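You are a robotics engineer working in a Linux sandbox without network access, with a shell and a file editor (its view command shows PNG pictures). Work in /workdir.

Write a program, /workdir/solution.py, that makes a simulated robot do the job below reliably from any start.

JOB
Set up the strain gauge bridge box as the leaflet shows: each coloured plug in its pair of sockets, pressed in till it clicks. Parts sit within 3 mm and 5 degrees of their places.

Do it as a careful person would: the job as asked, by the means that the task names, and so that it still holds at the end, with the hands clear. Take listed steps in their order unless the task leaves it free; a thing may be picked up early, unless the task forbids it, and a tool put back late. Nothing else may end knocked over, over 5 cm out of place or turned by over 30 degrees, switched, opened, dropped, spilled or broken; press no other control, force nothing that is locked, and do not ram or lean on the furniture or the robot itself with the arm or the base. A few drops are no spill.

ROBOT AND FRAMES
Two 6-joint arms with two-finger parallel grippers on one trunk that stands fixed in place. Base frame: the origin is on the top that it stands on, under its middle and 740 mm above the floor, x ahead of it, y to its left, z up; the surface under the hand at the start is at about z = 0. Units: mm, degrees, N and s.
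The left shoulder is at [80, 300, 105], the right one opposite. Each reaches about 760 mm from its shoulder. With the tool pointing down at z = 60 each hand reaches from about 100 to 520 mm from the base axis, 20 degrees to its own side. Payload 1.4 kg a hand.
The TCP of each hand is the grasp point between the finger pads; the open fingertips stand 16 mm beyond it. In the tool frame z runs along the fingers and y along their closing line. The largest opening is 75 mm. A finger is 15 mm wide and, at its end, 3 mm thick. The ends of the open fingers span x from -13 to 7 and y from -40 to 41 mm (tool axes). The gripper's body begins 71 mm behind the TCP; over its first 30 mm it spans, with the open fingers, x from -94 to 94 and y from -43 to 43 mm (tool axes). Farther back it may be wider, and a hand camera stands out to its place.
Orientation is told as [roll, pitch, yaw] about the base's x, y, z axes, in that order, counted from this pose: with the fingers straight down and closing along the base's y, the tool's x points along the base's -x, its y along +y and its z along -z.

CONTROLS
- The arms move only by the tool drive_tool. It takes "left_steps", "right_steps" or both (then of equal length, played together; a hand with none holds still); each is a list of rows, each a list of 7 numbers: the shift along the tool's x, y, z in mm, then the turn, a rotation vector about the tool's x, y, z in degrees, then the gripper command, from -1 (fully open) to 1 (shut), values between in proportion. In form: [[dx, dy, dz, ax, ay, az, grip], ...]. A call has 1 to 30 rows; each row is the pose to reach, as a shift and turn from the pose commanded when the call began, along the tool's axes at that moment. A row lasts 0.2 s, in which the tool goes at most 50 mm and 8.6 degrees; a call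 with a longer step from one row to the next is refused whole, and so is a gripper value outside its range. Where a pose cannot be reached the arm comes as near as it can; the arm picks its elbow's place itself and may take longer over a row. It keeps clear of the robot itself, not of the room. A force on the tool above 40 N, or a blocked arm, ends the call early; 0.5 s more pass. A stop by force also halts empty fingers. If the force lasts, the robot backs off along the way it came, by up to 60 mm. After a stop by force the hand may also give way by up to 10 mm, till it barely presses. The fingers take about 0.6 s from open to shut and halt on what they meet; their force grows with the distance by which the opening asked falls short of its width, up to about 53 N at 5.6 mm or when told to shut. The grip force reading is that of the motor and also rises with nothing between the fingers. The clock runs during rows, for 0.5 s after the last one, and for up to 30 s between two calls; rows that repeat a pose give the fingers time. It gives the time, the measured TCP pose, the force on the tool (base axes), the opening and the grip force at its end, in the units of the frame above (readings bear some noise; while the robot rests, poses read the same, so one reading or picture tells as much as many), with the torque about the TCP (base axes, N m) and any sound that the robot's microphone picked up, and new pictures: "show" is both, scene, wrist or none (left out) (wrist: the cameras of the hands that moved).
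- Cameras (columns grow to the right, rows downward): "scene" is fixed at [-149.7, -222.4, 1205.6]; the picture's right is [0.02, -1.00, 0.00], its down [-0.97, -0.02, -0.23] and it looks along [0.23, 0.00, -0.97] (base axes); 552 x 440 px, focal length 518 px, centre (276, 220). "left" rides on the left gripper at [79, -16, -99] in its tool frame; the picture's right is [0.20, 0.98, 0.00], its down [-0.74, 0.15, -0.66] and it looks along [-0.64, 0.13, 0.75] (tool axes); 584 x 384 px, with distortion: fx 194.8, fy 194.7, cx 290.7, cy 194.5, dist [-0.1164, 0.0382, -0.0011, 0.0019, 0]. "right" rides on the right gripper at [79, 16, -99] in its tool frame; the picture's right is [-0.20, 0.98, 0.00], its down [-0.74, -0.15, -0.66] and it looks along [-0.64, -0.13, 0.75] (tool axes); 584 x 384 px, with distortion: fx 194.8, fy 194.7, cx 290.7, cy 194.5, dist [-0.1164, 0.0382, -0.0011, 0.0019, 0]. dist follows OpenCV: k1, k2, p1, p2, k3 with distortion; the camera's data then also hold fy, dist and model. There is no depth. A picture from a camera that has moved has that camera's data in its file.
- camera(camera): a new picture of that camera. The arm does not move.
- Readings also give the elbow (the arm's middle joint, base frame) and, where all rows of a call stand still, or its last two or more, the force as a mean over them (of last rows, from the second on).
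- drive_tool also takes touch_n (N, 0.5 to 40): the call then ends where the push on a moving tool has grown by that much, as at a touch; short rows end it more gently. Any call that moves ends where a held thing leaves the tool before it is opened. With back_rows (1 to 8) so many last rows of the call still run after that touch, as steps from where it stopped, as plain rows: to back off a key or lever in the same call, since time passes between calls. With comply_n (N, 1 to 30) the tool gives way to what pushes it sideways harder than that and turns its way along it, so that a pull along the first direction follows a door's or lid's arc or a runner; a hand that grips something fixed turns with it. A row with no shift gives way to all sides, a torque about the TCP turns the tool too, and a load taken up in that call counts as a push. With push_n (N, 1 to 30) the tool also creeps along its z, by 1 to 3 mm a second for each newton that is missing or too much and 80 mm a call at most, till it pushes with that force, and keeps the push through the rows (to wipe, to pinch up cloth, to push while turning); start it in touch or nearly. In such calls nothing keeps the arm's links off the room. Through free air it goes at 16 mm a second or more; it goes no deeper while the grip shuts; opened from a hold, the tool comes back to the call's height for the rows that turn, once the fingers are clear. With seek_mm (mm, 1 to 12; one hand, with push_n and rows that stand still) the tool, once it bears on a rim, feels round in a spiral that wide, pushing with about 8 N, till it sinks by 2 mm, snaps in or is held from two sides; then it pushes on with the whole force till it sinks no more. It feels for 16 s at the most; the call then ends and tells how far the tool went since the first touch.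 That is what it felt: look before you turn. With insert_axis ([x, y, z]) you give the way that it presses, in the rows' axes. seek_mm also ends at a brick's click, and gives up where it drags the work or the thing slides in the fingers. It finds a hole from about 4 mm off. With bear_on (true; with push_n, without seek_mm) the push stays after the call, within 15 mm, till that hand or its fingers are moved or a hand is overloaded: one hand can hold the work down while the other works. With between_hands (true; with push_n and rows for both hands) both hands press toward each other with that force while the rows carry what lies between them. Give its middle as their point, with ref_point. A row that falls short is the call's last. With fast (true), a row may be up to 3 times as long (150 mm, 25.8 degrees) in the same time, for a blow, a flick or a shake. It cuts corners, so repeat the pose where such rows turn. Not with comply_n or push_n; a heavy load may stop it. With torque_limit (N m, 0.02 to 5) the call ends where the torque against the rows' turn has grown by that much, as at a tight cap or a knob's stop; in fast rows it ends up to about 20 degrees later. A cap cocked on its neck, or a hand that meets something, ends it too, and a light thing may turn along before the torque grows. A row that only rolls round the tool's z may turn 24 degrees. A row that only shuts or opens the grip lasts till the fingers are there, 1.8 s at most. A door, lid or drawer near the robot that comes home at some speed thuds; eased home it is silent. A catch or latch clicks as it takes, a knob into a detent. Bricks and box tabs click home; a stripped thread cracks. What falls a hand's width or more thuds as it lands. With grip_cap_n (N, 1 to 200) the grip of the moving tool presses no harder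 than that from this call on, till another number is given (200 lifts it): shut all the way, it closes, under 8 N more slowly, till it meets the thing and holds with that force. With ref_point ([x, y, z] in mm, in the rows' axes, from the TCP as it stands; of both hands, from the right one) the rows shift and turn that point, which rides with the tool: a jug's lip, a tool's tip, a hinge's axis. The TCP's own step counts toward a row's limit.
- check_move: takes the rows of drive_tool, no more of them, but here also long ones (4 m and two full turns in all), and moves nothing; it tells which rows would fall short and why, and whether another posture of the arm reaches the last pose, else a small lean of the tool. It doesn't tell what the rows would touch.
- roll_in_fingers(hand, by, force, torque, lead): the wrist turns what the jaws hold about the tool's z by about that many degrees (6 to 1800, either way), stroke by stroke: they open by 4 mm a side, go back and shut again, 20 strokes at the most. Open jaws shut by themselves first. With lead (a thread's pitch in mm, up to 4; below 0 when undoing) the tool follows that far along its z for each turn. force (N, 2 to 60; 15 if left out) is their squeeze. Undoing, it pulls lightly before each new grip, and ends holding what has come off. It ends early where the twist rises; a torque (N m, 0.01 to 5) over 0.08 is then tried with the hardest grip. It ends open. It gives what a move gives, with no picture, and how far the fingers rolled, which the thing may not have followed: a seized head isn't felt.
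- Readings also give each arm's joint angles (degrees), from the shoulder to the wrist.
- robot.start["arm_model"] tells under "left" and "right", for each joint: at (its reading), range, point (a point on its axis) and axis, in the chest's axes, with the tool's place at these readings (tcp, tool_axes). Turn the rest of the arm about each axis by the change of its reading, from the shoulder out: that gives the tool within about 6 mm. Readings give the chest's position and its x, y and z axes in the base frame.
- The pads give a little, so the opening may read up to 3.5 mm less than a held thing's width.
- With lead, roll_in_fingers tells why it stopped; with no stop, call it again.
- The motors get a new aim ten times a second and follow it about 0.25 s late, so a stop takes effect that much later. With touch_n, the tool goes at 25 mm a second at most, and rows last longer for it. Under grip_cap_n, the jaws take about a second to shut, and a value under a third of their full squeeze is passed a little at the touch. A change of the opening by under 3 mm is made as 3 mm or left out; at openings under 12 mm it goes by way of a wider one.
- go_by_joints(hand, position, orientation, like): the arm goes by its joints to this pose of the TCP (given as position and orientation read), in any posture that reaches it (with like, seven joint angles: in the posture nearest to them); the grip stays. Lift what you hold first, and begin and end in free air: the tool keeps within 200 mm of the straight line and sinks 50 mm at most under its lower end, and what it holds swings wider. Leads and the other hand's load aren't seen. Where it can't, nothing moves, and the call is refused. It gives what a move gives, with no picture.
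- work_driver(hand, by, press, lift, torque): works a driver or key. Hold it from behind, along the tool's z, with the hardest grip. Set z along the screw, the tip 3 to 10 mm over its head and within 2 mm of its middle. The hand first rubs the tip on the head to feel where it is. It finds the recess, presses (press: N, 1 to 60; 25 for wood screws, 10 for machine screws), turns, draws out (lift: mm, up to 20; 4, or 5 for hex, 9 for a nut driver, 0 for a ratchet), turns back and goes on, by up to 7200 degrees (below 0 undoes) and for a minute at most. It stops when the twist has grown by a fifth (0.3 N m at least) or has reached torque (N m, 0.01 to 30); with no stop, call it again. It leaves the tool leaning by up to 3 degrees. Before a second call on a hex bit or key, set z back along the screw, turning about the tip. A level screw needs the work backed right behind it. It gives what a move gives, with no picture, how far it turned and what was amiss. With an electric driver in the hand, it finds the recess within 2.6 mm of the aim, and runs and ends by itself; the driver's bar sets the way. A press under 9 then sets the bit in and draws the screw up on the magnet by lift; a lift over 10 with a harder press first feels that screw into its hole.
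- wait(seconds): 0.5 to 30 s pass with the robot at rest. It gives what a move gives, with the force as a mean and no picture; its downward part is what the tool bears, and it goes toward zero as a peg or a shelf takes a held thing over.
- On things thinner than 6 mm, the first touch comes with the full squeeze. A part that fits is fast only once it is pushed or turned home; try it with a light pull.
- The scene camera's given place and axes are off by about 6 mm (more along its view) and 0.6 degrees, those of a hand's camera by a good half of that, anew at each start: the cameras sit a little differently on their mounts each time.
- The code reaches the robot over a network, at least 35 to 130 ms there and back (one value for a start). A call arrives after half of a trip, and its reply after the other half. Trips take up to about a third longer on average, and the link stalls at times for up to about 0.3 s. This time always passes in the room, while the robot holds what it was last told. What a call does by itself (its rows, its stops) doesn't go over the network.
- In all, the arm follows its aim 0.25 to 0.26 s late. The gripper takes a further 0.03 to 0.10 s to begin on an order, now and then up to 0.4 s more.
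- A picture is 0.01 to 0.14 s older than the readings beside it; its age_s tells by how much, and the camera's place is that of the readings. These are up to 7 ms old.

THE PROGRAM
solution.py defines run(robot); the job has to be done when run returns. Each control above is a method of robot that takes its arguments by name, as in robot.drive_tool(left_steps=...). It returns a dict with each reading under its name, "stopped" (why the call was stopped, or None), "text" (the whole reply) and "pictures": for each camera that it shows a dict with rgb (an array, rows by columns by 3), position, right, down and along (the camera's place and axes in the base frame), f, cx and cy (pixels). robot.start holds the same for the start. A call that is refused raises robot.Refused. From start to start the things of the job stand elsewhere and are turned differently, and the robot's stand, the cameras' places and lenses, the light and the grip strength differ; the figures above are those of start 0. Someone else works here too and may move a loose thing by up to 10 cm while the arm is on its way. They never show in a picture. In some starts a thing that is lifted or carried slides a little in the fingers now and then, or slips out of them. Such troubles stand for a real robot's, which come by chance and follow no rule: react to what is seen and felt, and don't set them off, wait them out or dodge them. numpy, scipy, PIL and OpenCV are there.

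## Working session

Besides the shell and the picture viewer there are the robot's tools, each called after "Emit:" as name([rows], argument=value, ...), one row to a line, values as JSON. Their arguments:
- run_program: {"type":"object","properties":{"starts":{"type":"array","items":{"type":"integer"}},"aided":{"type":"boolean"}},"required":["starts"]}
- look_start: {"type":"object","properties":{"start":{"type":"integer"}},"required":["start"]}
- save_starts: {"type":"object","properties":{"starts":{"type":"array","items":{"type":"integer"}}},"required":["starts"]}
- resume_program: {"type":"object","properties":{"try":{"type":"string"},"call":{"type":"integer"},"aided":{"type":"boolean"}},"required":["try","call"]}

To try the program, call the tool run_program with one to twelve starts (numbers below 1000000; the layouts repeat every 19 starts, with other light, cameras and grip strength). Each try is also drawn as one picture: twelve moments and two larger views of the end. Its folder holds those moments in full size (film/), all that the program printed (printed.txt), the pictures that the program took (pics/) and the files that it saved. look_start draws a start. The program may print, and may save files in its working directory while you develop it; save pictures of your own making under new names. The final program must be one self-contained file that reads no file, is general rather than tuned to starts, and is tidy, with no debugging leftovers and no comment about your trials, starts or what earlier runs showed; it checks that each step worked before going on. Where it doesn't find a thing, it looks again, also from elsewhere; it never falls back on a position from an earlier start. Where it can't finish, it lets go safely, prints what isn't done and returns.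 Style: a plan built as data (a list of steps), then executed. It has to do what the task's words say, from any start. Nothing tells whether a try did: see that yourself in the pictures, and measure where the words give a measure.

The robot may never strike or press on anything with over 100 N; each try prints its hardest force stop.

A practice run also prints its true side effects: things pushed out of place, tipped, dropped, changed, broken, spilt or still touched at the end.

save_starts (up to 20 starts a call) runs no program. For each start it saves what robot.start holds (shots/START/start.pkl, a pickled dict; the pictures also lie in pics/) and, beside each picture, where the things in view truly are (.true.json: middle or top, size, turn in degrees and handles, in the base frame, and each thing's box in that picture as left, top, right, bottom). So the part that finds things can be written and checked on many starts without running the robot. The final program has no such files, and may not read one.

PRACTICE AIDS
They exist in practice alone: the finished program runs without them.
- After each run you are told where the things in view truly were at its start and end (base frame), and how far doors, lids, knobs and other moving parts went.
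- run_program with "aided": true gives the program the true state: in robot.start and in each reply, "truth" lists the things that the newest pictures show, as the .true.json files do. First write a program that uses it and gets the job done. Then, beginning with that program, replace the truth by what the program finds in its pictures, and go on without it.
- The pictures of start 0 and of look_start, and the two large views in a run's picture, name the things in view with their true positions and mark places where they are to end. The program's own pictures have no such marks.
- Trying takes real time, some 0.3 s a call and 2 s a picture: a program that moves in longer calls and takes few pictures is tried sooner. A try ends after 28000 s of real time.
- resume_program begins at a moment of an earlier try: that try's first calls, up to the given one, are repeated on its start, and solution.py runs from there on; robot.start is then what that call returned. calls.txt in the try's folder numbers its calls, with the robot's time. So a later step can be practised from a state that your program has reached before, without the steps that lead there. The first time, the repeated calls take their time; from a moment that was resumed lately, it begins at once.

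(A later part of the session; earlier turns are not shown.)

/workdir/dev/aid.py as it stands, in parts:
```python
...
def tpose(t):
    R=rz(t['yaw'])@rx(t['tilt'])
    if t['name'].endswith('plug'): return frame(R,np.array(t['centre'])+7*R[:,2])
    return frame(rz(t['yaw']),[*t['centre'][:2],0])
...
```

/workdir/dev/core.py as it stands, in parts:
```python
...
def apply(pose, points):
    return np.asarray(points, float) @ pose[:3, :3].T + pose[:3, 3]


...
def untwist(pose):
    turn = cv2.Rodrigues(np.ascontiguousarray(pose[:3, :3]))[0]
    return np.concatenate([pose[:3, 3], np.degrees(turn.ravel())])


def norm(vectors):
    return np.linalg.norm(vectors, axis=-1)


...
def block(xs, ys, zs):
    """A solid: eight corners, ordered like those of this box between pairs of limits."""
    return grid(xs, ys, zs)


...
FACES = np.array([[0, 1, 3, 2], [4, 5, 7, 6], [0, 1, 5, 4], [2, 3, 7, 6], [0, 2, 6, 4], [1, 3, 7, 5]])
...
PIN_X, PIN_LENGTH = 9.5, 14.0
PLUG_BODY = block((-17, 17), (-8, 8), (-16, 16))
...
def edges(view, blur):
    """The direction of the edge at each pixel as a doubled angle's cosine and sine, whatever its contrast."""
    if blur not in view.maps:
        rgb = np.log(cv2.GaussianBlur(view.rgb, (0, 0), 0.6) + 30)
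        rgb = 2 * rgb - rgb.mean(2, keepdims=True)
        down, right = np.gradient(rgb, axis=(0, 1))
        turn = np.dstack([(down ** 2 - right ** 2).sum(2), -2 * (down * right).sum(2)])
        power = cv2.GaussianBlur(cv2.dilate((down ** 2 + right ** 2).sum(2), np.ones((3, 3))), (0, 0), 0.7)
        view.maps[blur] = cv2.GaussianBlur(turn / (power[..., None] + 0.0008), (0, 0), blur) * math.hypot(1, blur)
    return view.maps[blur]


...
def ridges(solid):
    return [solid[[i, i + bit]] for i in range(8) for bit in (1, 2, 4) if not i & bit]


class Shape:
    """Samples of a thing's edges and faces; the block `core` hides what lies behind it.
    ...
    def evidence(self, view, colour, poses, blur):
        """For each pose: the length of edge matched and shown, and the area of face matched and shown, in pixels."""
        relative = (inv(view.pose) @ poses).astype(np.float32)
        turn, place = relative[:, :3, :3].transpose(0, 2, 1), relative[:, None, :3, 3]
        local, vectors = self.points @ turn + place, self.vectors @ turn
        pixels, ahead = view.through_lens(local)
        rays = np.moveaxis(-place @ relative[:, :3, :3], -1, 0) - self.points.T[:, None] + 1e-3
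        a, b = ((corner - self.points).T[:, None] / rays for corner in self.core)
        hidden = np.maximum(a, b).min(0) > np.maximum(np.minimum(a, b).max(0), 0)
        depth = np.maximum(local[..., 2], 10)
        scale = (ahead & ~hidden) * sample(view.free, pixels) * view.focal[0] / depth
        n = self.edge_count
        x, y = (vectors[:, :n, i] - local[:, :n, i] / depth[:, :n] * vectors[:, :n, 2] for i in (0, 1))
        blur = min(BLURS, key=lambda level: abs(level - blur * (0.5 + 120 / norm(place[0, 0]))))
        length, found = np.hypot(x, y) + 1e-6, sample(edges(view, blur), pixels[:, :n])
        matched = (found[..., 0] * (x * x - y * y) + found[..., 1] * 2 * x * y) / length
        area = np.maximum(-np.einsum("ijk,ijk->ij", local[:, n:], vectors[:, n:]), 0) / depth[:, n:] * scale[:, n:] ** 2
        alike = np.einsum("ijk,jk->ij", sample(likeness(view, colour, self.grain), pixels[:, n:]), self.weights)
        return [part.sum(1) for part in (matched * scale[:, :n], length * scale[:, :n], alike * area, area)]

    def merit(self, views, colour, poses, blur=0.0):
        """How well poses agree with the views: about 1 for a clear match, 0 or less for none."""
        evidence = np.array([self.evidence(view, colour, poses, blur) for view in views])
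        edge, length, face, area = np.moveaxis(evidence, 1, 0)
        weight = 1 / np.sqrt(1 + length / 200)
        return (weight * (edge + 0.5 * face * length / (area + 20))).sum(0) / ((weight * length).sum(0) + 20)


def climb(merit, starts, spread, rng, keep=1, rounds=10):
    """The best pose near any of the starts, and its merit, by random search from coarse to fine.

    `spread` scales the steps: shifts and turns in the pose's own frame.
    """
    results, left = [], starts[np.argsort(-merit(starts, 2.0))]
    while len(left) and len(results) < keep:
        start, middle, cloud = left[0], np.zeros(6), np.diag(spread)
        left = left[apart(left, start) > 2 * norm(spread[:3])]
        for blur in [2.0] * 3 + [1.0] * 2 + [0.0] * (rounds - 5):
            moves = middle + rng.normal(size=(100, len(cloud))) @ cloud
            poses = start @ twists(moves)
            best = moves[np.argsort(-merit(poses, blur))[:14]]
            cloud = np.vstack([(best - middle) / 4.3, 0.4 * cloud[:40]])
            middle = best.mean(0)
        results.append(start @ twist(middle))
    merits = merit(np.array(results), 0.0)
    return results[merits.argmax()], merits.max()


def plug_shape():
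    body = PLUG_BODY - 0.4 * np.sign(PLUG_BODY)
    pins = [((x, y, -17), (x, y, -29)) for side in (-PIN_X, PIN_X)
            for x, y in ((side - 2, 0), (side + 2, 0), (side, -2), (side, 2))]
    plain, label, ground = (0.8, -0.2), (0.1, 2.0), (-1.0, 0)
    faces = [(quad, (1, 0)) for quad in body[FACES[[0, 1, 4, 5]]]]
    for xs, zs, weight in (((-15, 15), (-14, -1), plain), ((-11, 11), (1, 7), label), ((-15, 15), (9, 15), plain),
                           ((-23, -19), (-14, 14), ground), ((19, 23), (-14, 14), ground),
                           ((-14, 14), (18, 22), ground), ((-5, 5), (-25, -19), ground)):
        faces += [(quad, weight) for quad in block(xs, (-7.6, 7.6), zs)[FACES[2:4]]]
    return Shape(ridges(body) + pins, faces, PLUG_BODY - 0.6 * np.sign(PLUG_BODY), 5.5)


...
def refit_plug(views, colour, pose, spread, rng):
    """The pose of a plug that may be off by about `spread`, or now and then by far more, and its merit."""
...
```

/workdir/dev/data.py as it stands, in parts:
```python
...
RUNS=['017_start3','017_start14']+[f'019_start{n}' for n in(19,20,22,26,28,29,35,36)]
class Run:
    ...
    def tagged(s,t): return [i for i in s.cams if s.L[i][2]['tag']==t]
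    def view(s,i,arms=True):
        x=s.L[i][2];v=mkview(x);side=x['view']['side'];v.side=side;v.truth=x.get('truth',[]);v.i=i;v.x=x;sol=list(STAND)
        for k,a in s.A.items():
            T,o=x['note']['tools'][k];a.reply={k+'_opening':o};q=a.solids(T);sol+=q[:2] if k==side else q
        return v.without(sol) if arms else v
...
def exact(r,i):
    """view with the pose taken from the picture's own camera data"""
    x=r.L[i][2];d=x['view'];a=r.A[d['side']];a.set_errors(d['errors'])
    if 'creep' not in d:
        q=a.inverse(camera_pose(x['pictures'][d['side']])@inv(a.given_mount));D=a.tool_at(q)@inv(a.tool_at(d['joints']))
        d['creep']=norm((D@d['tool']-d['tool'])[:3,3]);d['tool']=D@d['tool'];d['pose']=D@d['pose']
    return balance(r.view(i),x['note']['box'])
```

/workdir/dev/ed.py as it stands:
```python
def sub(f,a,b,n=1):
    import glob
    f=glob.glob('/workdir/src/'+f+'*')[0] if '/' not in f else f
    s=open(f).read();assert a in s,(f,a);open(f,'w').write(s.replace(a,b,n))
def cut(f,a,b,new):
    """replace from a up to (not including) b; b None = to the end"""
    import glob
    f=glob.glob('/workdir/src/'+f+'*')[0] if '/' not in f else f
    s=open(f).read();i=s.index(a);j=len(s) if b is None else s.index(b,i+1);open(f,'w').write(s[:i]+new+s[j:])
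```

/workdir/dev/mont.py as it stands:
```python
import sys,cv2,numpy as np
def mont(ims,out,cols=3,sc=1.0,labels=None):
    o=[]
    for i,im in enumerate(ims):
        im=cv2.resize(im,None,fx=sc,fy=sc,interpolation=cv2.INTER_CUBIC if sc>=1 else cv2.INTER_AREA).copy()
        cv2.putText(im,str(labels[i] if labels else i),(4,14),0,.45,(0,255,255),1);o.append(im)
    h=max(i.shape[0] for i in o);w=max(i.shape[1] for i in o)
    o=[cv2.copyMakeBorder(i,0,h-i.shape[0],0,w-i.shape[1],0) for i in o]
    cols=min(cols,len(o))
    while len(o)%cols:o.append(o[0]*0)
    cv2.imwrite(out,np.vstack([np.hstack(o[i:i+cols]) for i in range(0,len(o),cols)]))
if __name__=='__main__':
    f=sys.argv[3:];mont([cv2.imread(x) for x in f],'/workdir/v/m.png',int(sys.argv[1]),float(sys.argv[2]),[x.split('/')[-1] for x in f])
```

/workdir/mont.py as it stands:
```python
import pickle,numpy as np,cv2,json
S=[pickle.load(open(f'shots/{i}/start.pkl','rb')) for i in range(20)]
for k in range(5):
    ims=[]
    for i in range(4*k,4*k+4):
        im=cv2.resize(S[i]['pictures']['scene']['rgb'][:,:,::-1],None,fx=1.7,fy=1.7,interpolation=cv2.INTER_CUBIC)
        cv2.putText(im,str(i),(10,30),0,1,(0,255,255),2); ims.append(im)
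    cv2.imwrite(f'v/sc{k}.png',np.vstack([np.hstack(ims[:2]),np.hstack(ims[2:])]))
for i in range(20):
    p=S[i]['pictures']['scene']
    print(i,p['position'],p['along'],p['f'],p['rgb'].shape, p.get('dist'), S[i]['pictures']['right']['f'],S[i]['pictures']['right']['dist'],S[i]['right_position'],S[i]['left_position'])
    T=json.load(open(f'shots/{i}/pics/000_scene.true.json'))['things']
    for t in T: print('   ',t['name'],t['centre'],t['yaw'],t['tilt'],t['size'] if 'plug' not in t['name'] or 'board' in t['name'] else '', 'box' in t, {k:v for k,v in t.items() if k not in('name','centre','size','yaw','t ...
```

View /workdir/v/m.png

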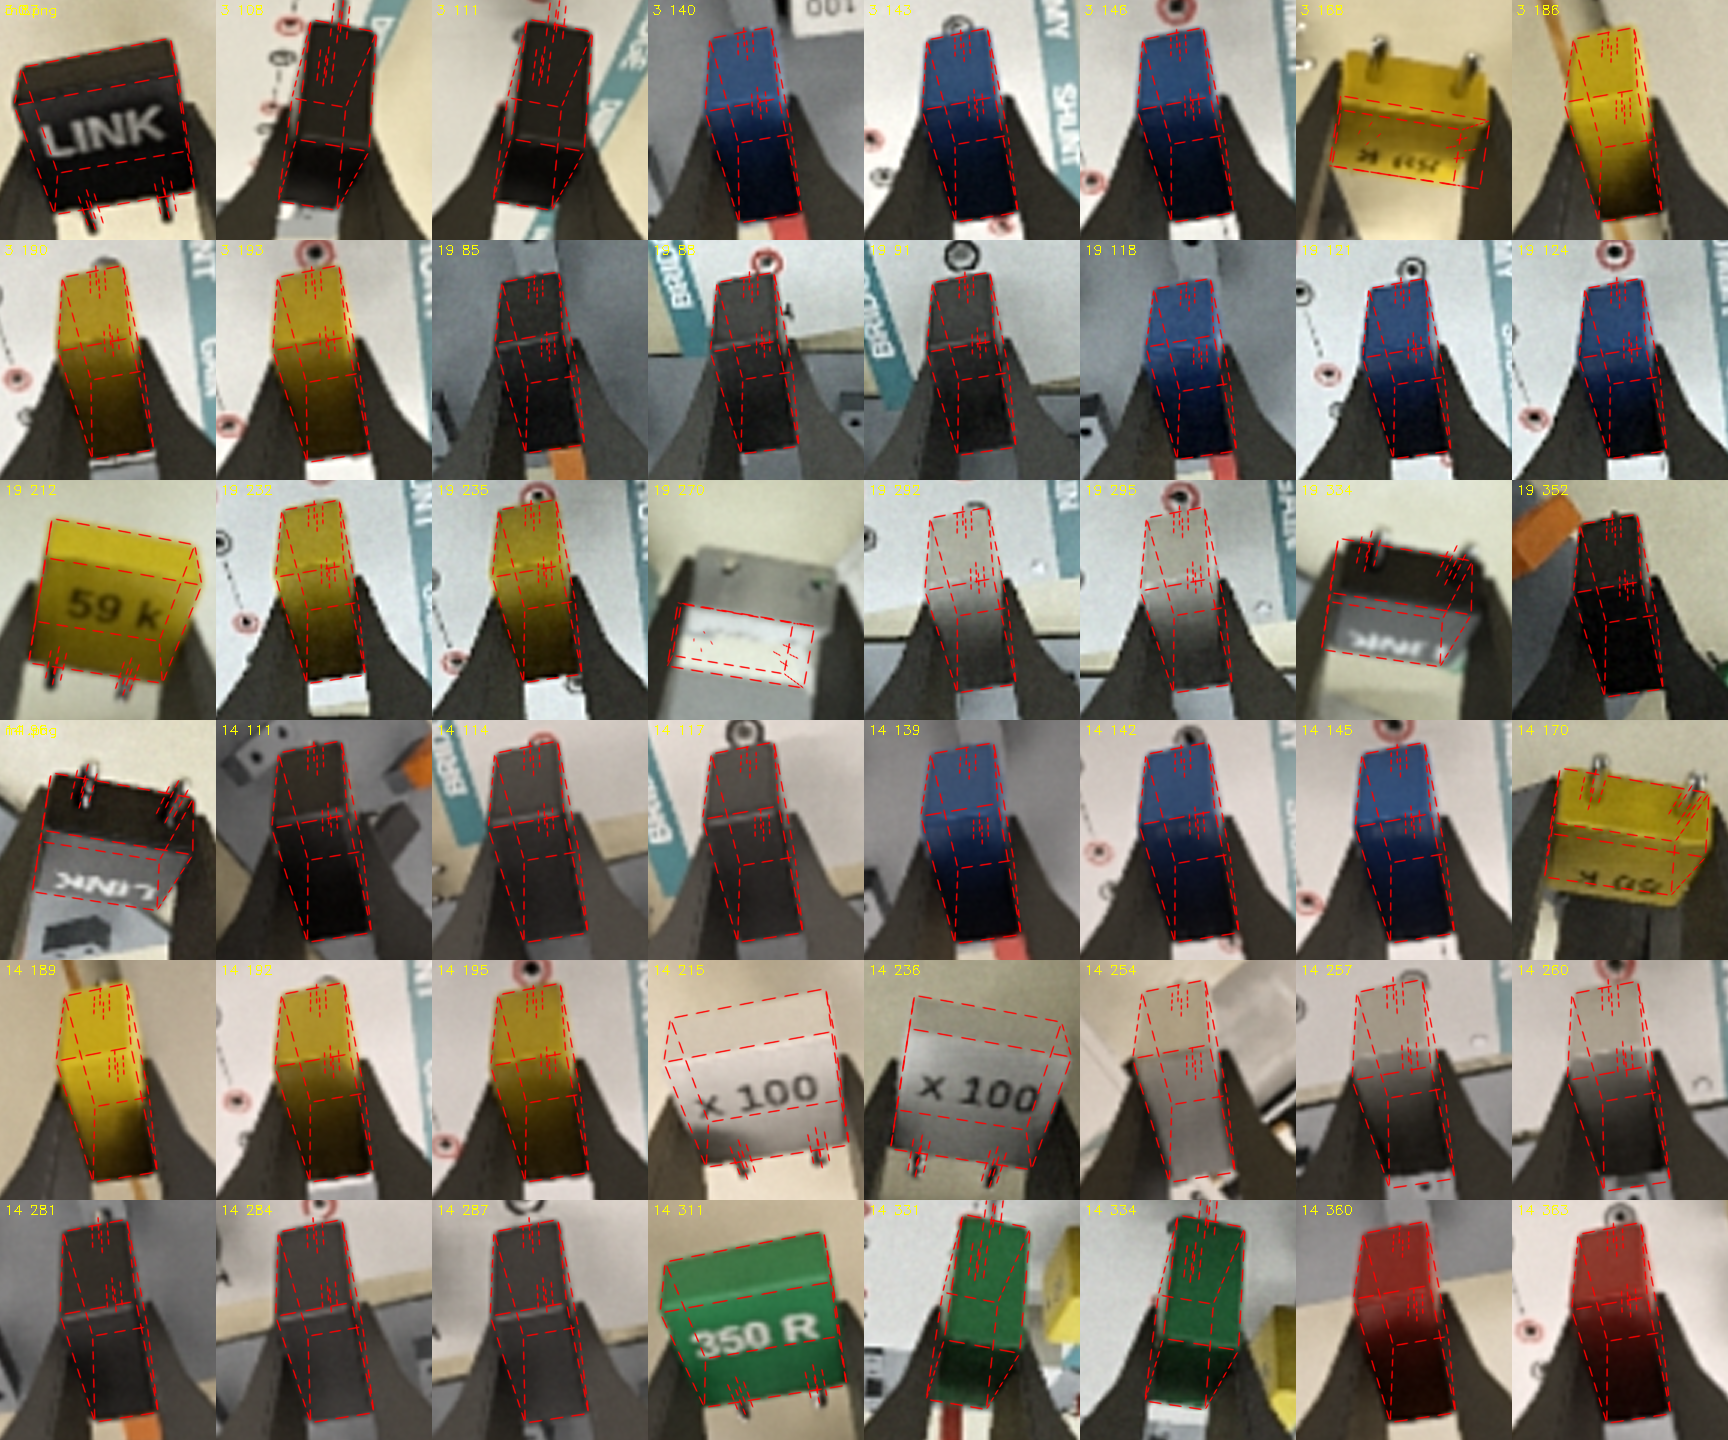

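```bash
cd /workdir; cat > /tmp/e.py <<'E'
from ed import *
sub('f_','''        rgb = np.log(cv2.GaussianBlur(view.rgb, (0, 0), 0.6) + 30)
        rgb = 2 * rgb - rgb.mean(2, keepdims=True)
        down, right = np.gradient(rgb, axis=(0, 1))
''','''        rgb = cv2.GaussianBlur(255*(view.rgb/255)**PAR['gamma'], (0, 0), 0.6)
        level = cv2.GaussianBlur(rgb.mean(2), (0, 0), 5)[..., None] + 30
        down, right = np.gradient(2 * rgb - rgb.mean(2, keepdims=True), axis=(0, 1)) / level
''')
sub('f_','BLURS =',"PAR=dict(gamma=1,shrink=.4,K=150,pin=1.5)\nBLURS =")
sub('f_','body = PLUG_BODY - 0.4 *',"body = PLUG_BODY - PAR['shrink'] *")
sub('f_','faces, PLUG_BODY - 0.6 * np.sign(PLUG_BODY)',"faces, 0.99 * body")
sub('f_','''    return Shape(ridges(body)''','''    faces += [(quad, (0.01, PAR['pin'])) for x in (-PIN_X, PIN_X) for quad in block((x - 2, x + 2), (-2, 2), (-29, -17))[FACES[:4]]]
    return Shape(ridges(body)''')
sub('f_','''        return [part.sum(1) for part in (matched * scale[:, :n], length * scale[:, :n], alike * area, area)]
''','''        shown = (length * scale[:, :n]).sum(1)
        found = (matched * scale[:, :n]).sum(1) + 0.5 * shown * (alike * area).sum(1) / (area.sum(1) + 20)
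        return np.array([found, shown + PAR['K'] * view.focal[0] / norm(place[:, 0])]) / np.sqrt(1 + 300 / norm(place[:, 0]))
''')
cut('f_','        evidence = np.array([self','def climb','''        found, sought = sum(self.evidence(view, colour, poses, blur) for view in views)
        return (1+PAR['K']/300) * found / sought


''')
E
./py /tmp/e.py; cat > /tmp/t5.py <<'E'
from data import *
import core
D=[]
for n in RUNS:
    r=Run(n);last=None
    for i in r.tagged('held'):
        x=r.L[i][2];h=x['view']['held']
        if not h or (h[2]==16 and i%3):continue
        v=exact(r,i);p=x['view']['tool']@inv(h[1])
        T=[tpose(t) for t in v.truth if t['name'].startswith(h[0])];T=[t for t in T if norm((t-p)[:3,3])<30]
        if T and not(n.endswith('29') and h[0]=='yellow'):
            v.rgb=v.rgb[90:260,200:380].copy();v.free=v.free[90:260,200:380].copy();v.centre=v.centre-np.float32([200,90]);D.append((v,h,p,apply(T[0],[0,0,-7])))
P0=dict(PAR)
for par in eval(sys.argv[2])[int(sys.argv[1])::2]:
    PAR.update(P0,**par);core.PLUG_SHAPE=plug_shape();rng=np.random.default_rng(0);R_=[]
    for v,h,p,c in D:
        v.maps={};ac=abs(h[1][:3,1]);f,m=refit_plug([v],h[0],p,np.r_[2.5-2*ac,.5+4*ac],rng)
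        ray=(p-v.pose)[:3,3];ray/=norm(ray);e=apply(f,[0,0,-7])-c;R_.append((h[2],{'black':0,'white':2}.get(h[0],1),e@ray,norm(e-ray*(e@ray)),norm(untwist(inv(p)@f)[3:]),m))
    A=np.array(R_);out=(A[:,3]>4)|(A[:,4]>14);o=f'{par} out {out.sum()}/{len(A)}'
    for w in(16,34):
        o+=f' |{w}:'
        for c in range(3):a=A[(A[:,0]==w)&(A[:,1]==c)&~out];o+=' %.1f±%.1f'%(a[:,2].mean(),a[:,2].std())
        a=A[(A[:,0]==w)&~out];o+=' lat %.1f rot %.1f m %.2f/%.2f'%(*a[:,3:].mean(0),a[:,5].min())
    print(o,flush=True)
E
./two /tmp/t5.py "[{},dict(gamma=1.6),dict(shrink=.7),dict(shrink=.7,gamma=1.6),dict(shrink=.7,K=400),dict(shrink=.7,pin=0)]" 2>&1 | tail -12
```

```text
{'gamma': 1.6} out 1/114 |16: 2.1±1.2 1.9±0.9 1.8±0.7 lat 1.0 rot 1.9 m 0.59/0.22 |34: 2.4±2.0 1.9±1.7 2.0±1.4 lat 1.3 rot 2.4 m 0.77/0.44
{'shrink': 0.7, 'gamma': 1.6} out 1/114 |16: -0.0±1.4 -0.1±0.9 0.4±1.0 lat 1.0 rot 1.7 m 0.58/0.23 |34: -0.1±1.5 -0.7±1.4 -0.4±1.0 lat 1.3 rot 2.2 m 0.76/0.42
{'shrink': 0.7, 'pin': 0} out 3/114 |16: 0.8±1.1 0.3±1.0 1.0±0.8 lat 1.0 rot 1.6 m 0.58/0.23 |34: 1.0±2.0 -0.2±1.5 -0.4±1.2 lat 1.3 rot 2.2 m 0.75/0.43
{} out 1/114 |16: 2.8±1.3 2.3±0.8 2.1±0.7 lat 1.0 rot 1.8 m 0.60/0.21 |34: 3.3±2.2 2.5±1.9 1.6±1.4 lat 1.3 rot 2.3 m 0.77/0.46
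{'shrink': 0.7} out 1/114 |16: 0.7±1.1 0.4±1.0 0.9±0.8 lat 1.0 rot 1.5 m 0.59/0.23 |34: 1.0±2.1 -0.2±1.4 -0.5±1.2 lat 1.4 rot 2.2 m 0.77/0.44
{'shrink': 0.7, 'K': 400} out 1/114 |16: 0.6±1.3 0.3±0.9 0.8±0.8 lat 1.0 rot 1.8 m 0.45/0.18 |34: 1.2±2.1 0.0±1.8 -0.4±1.1 lat 1.3 rot 2.3 m 0.68/0.38
```

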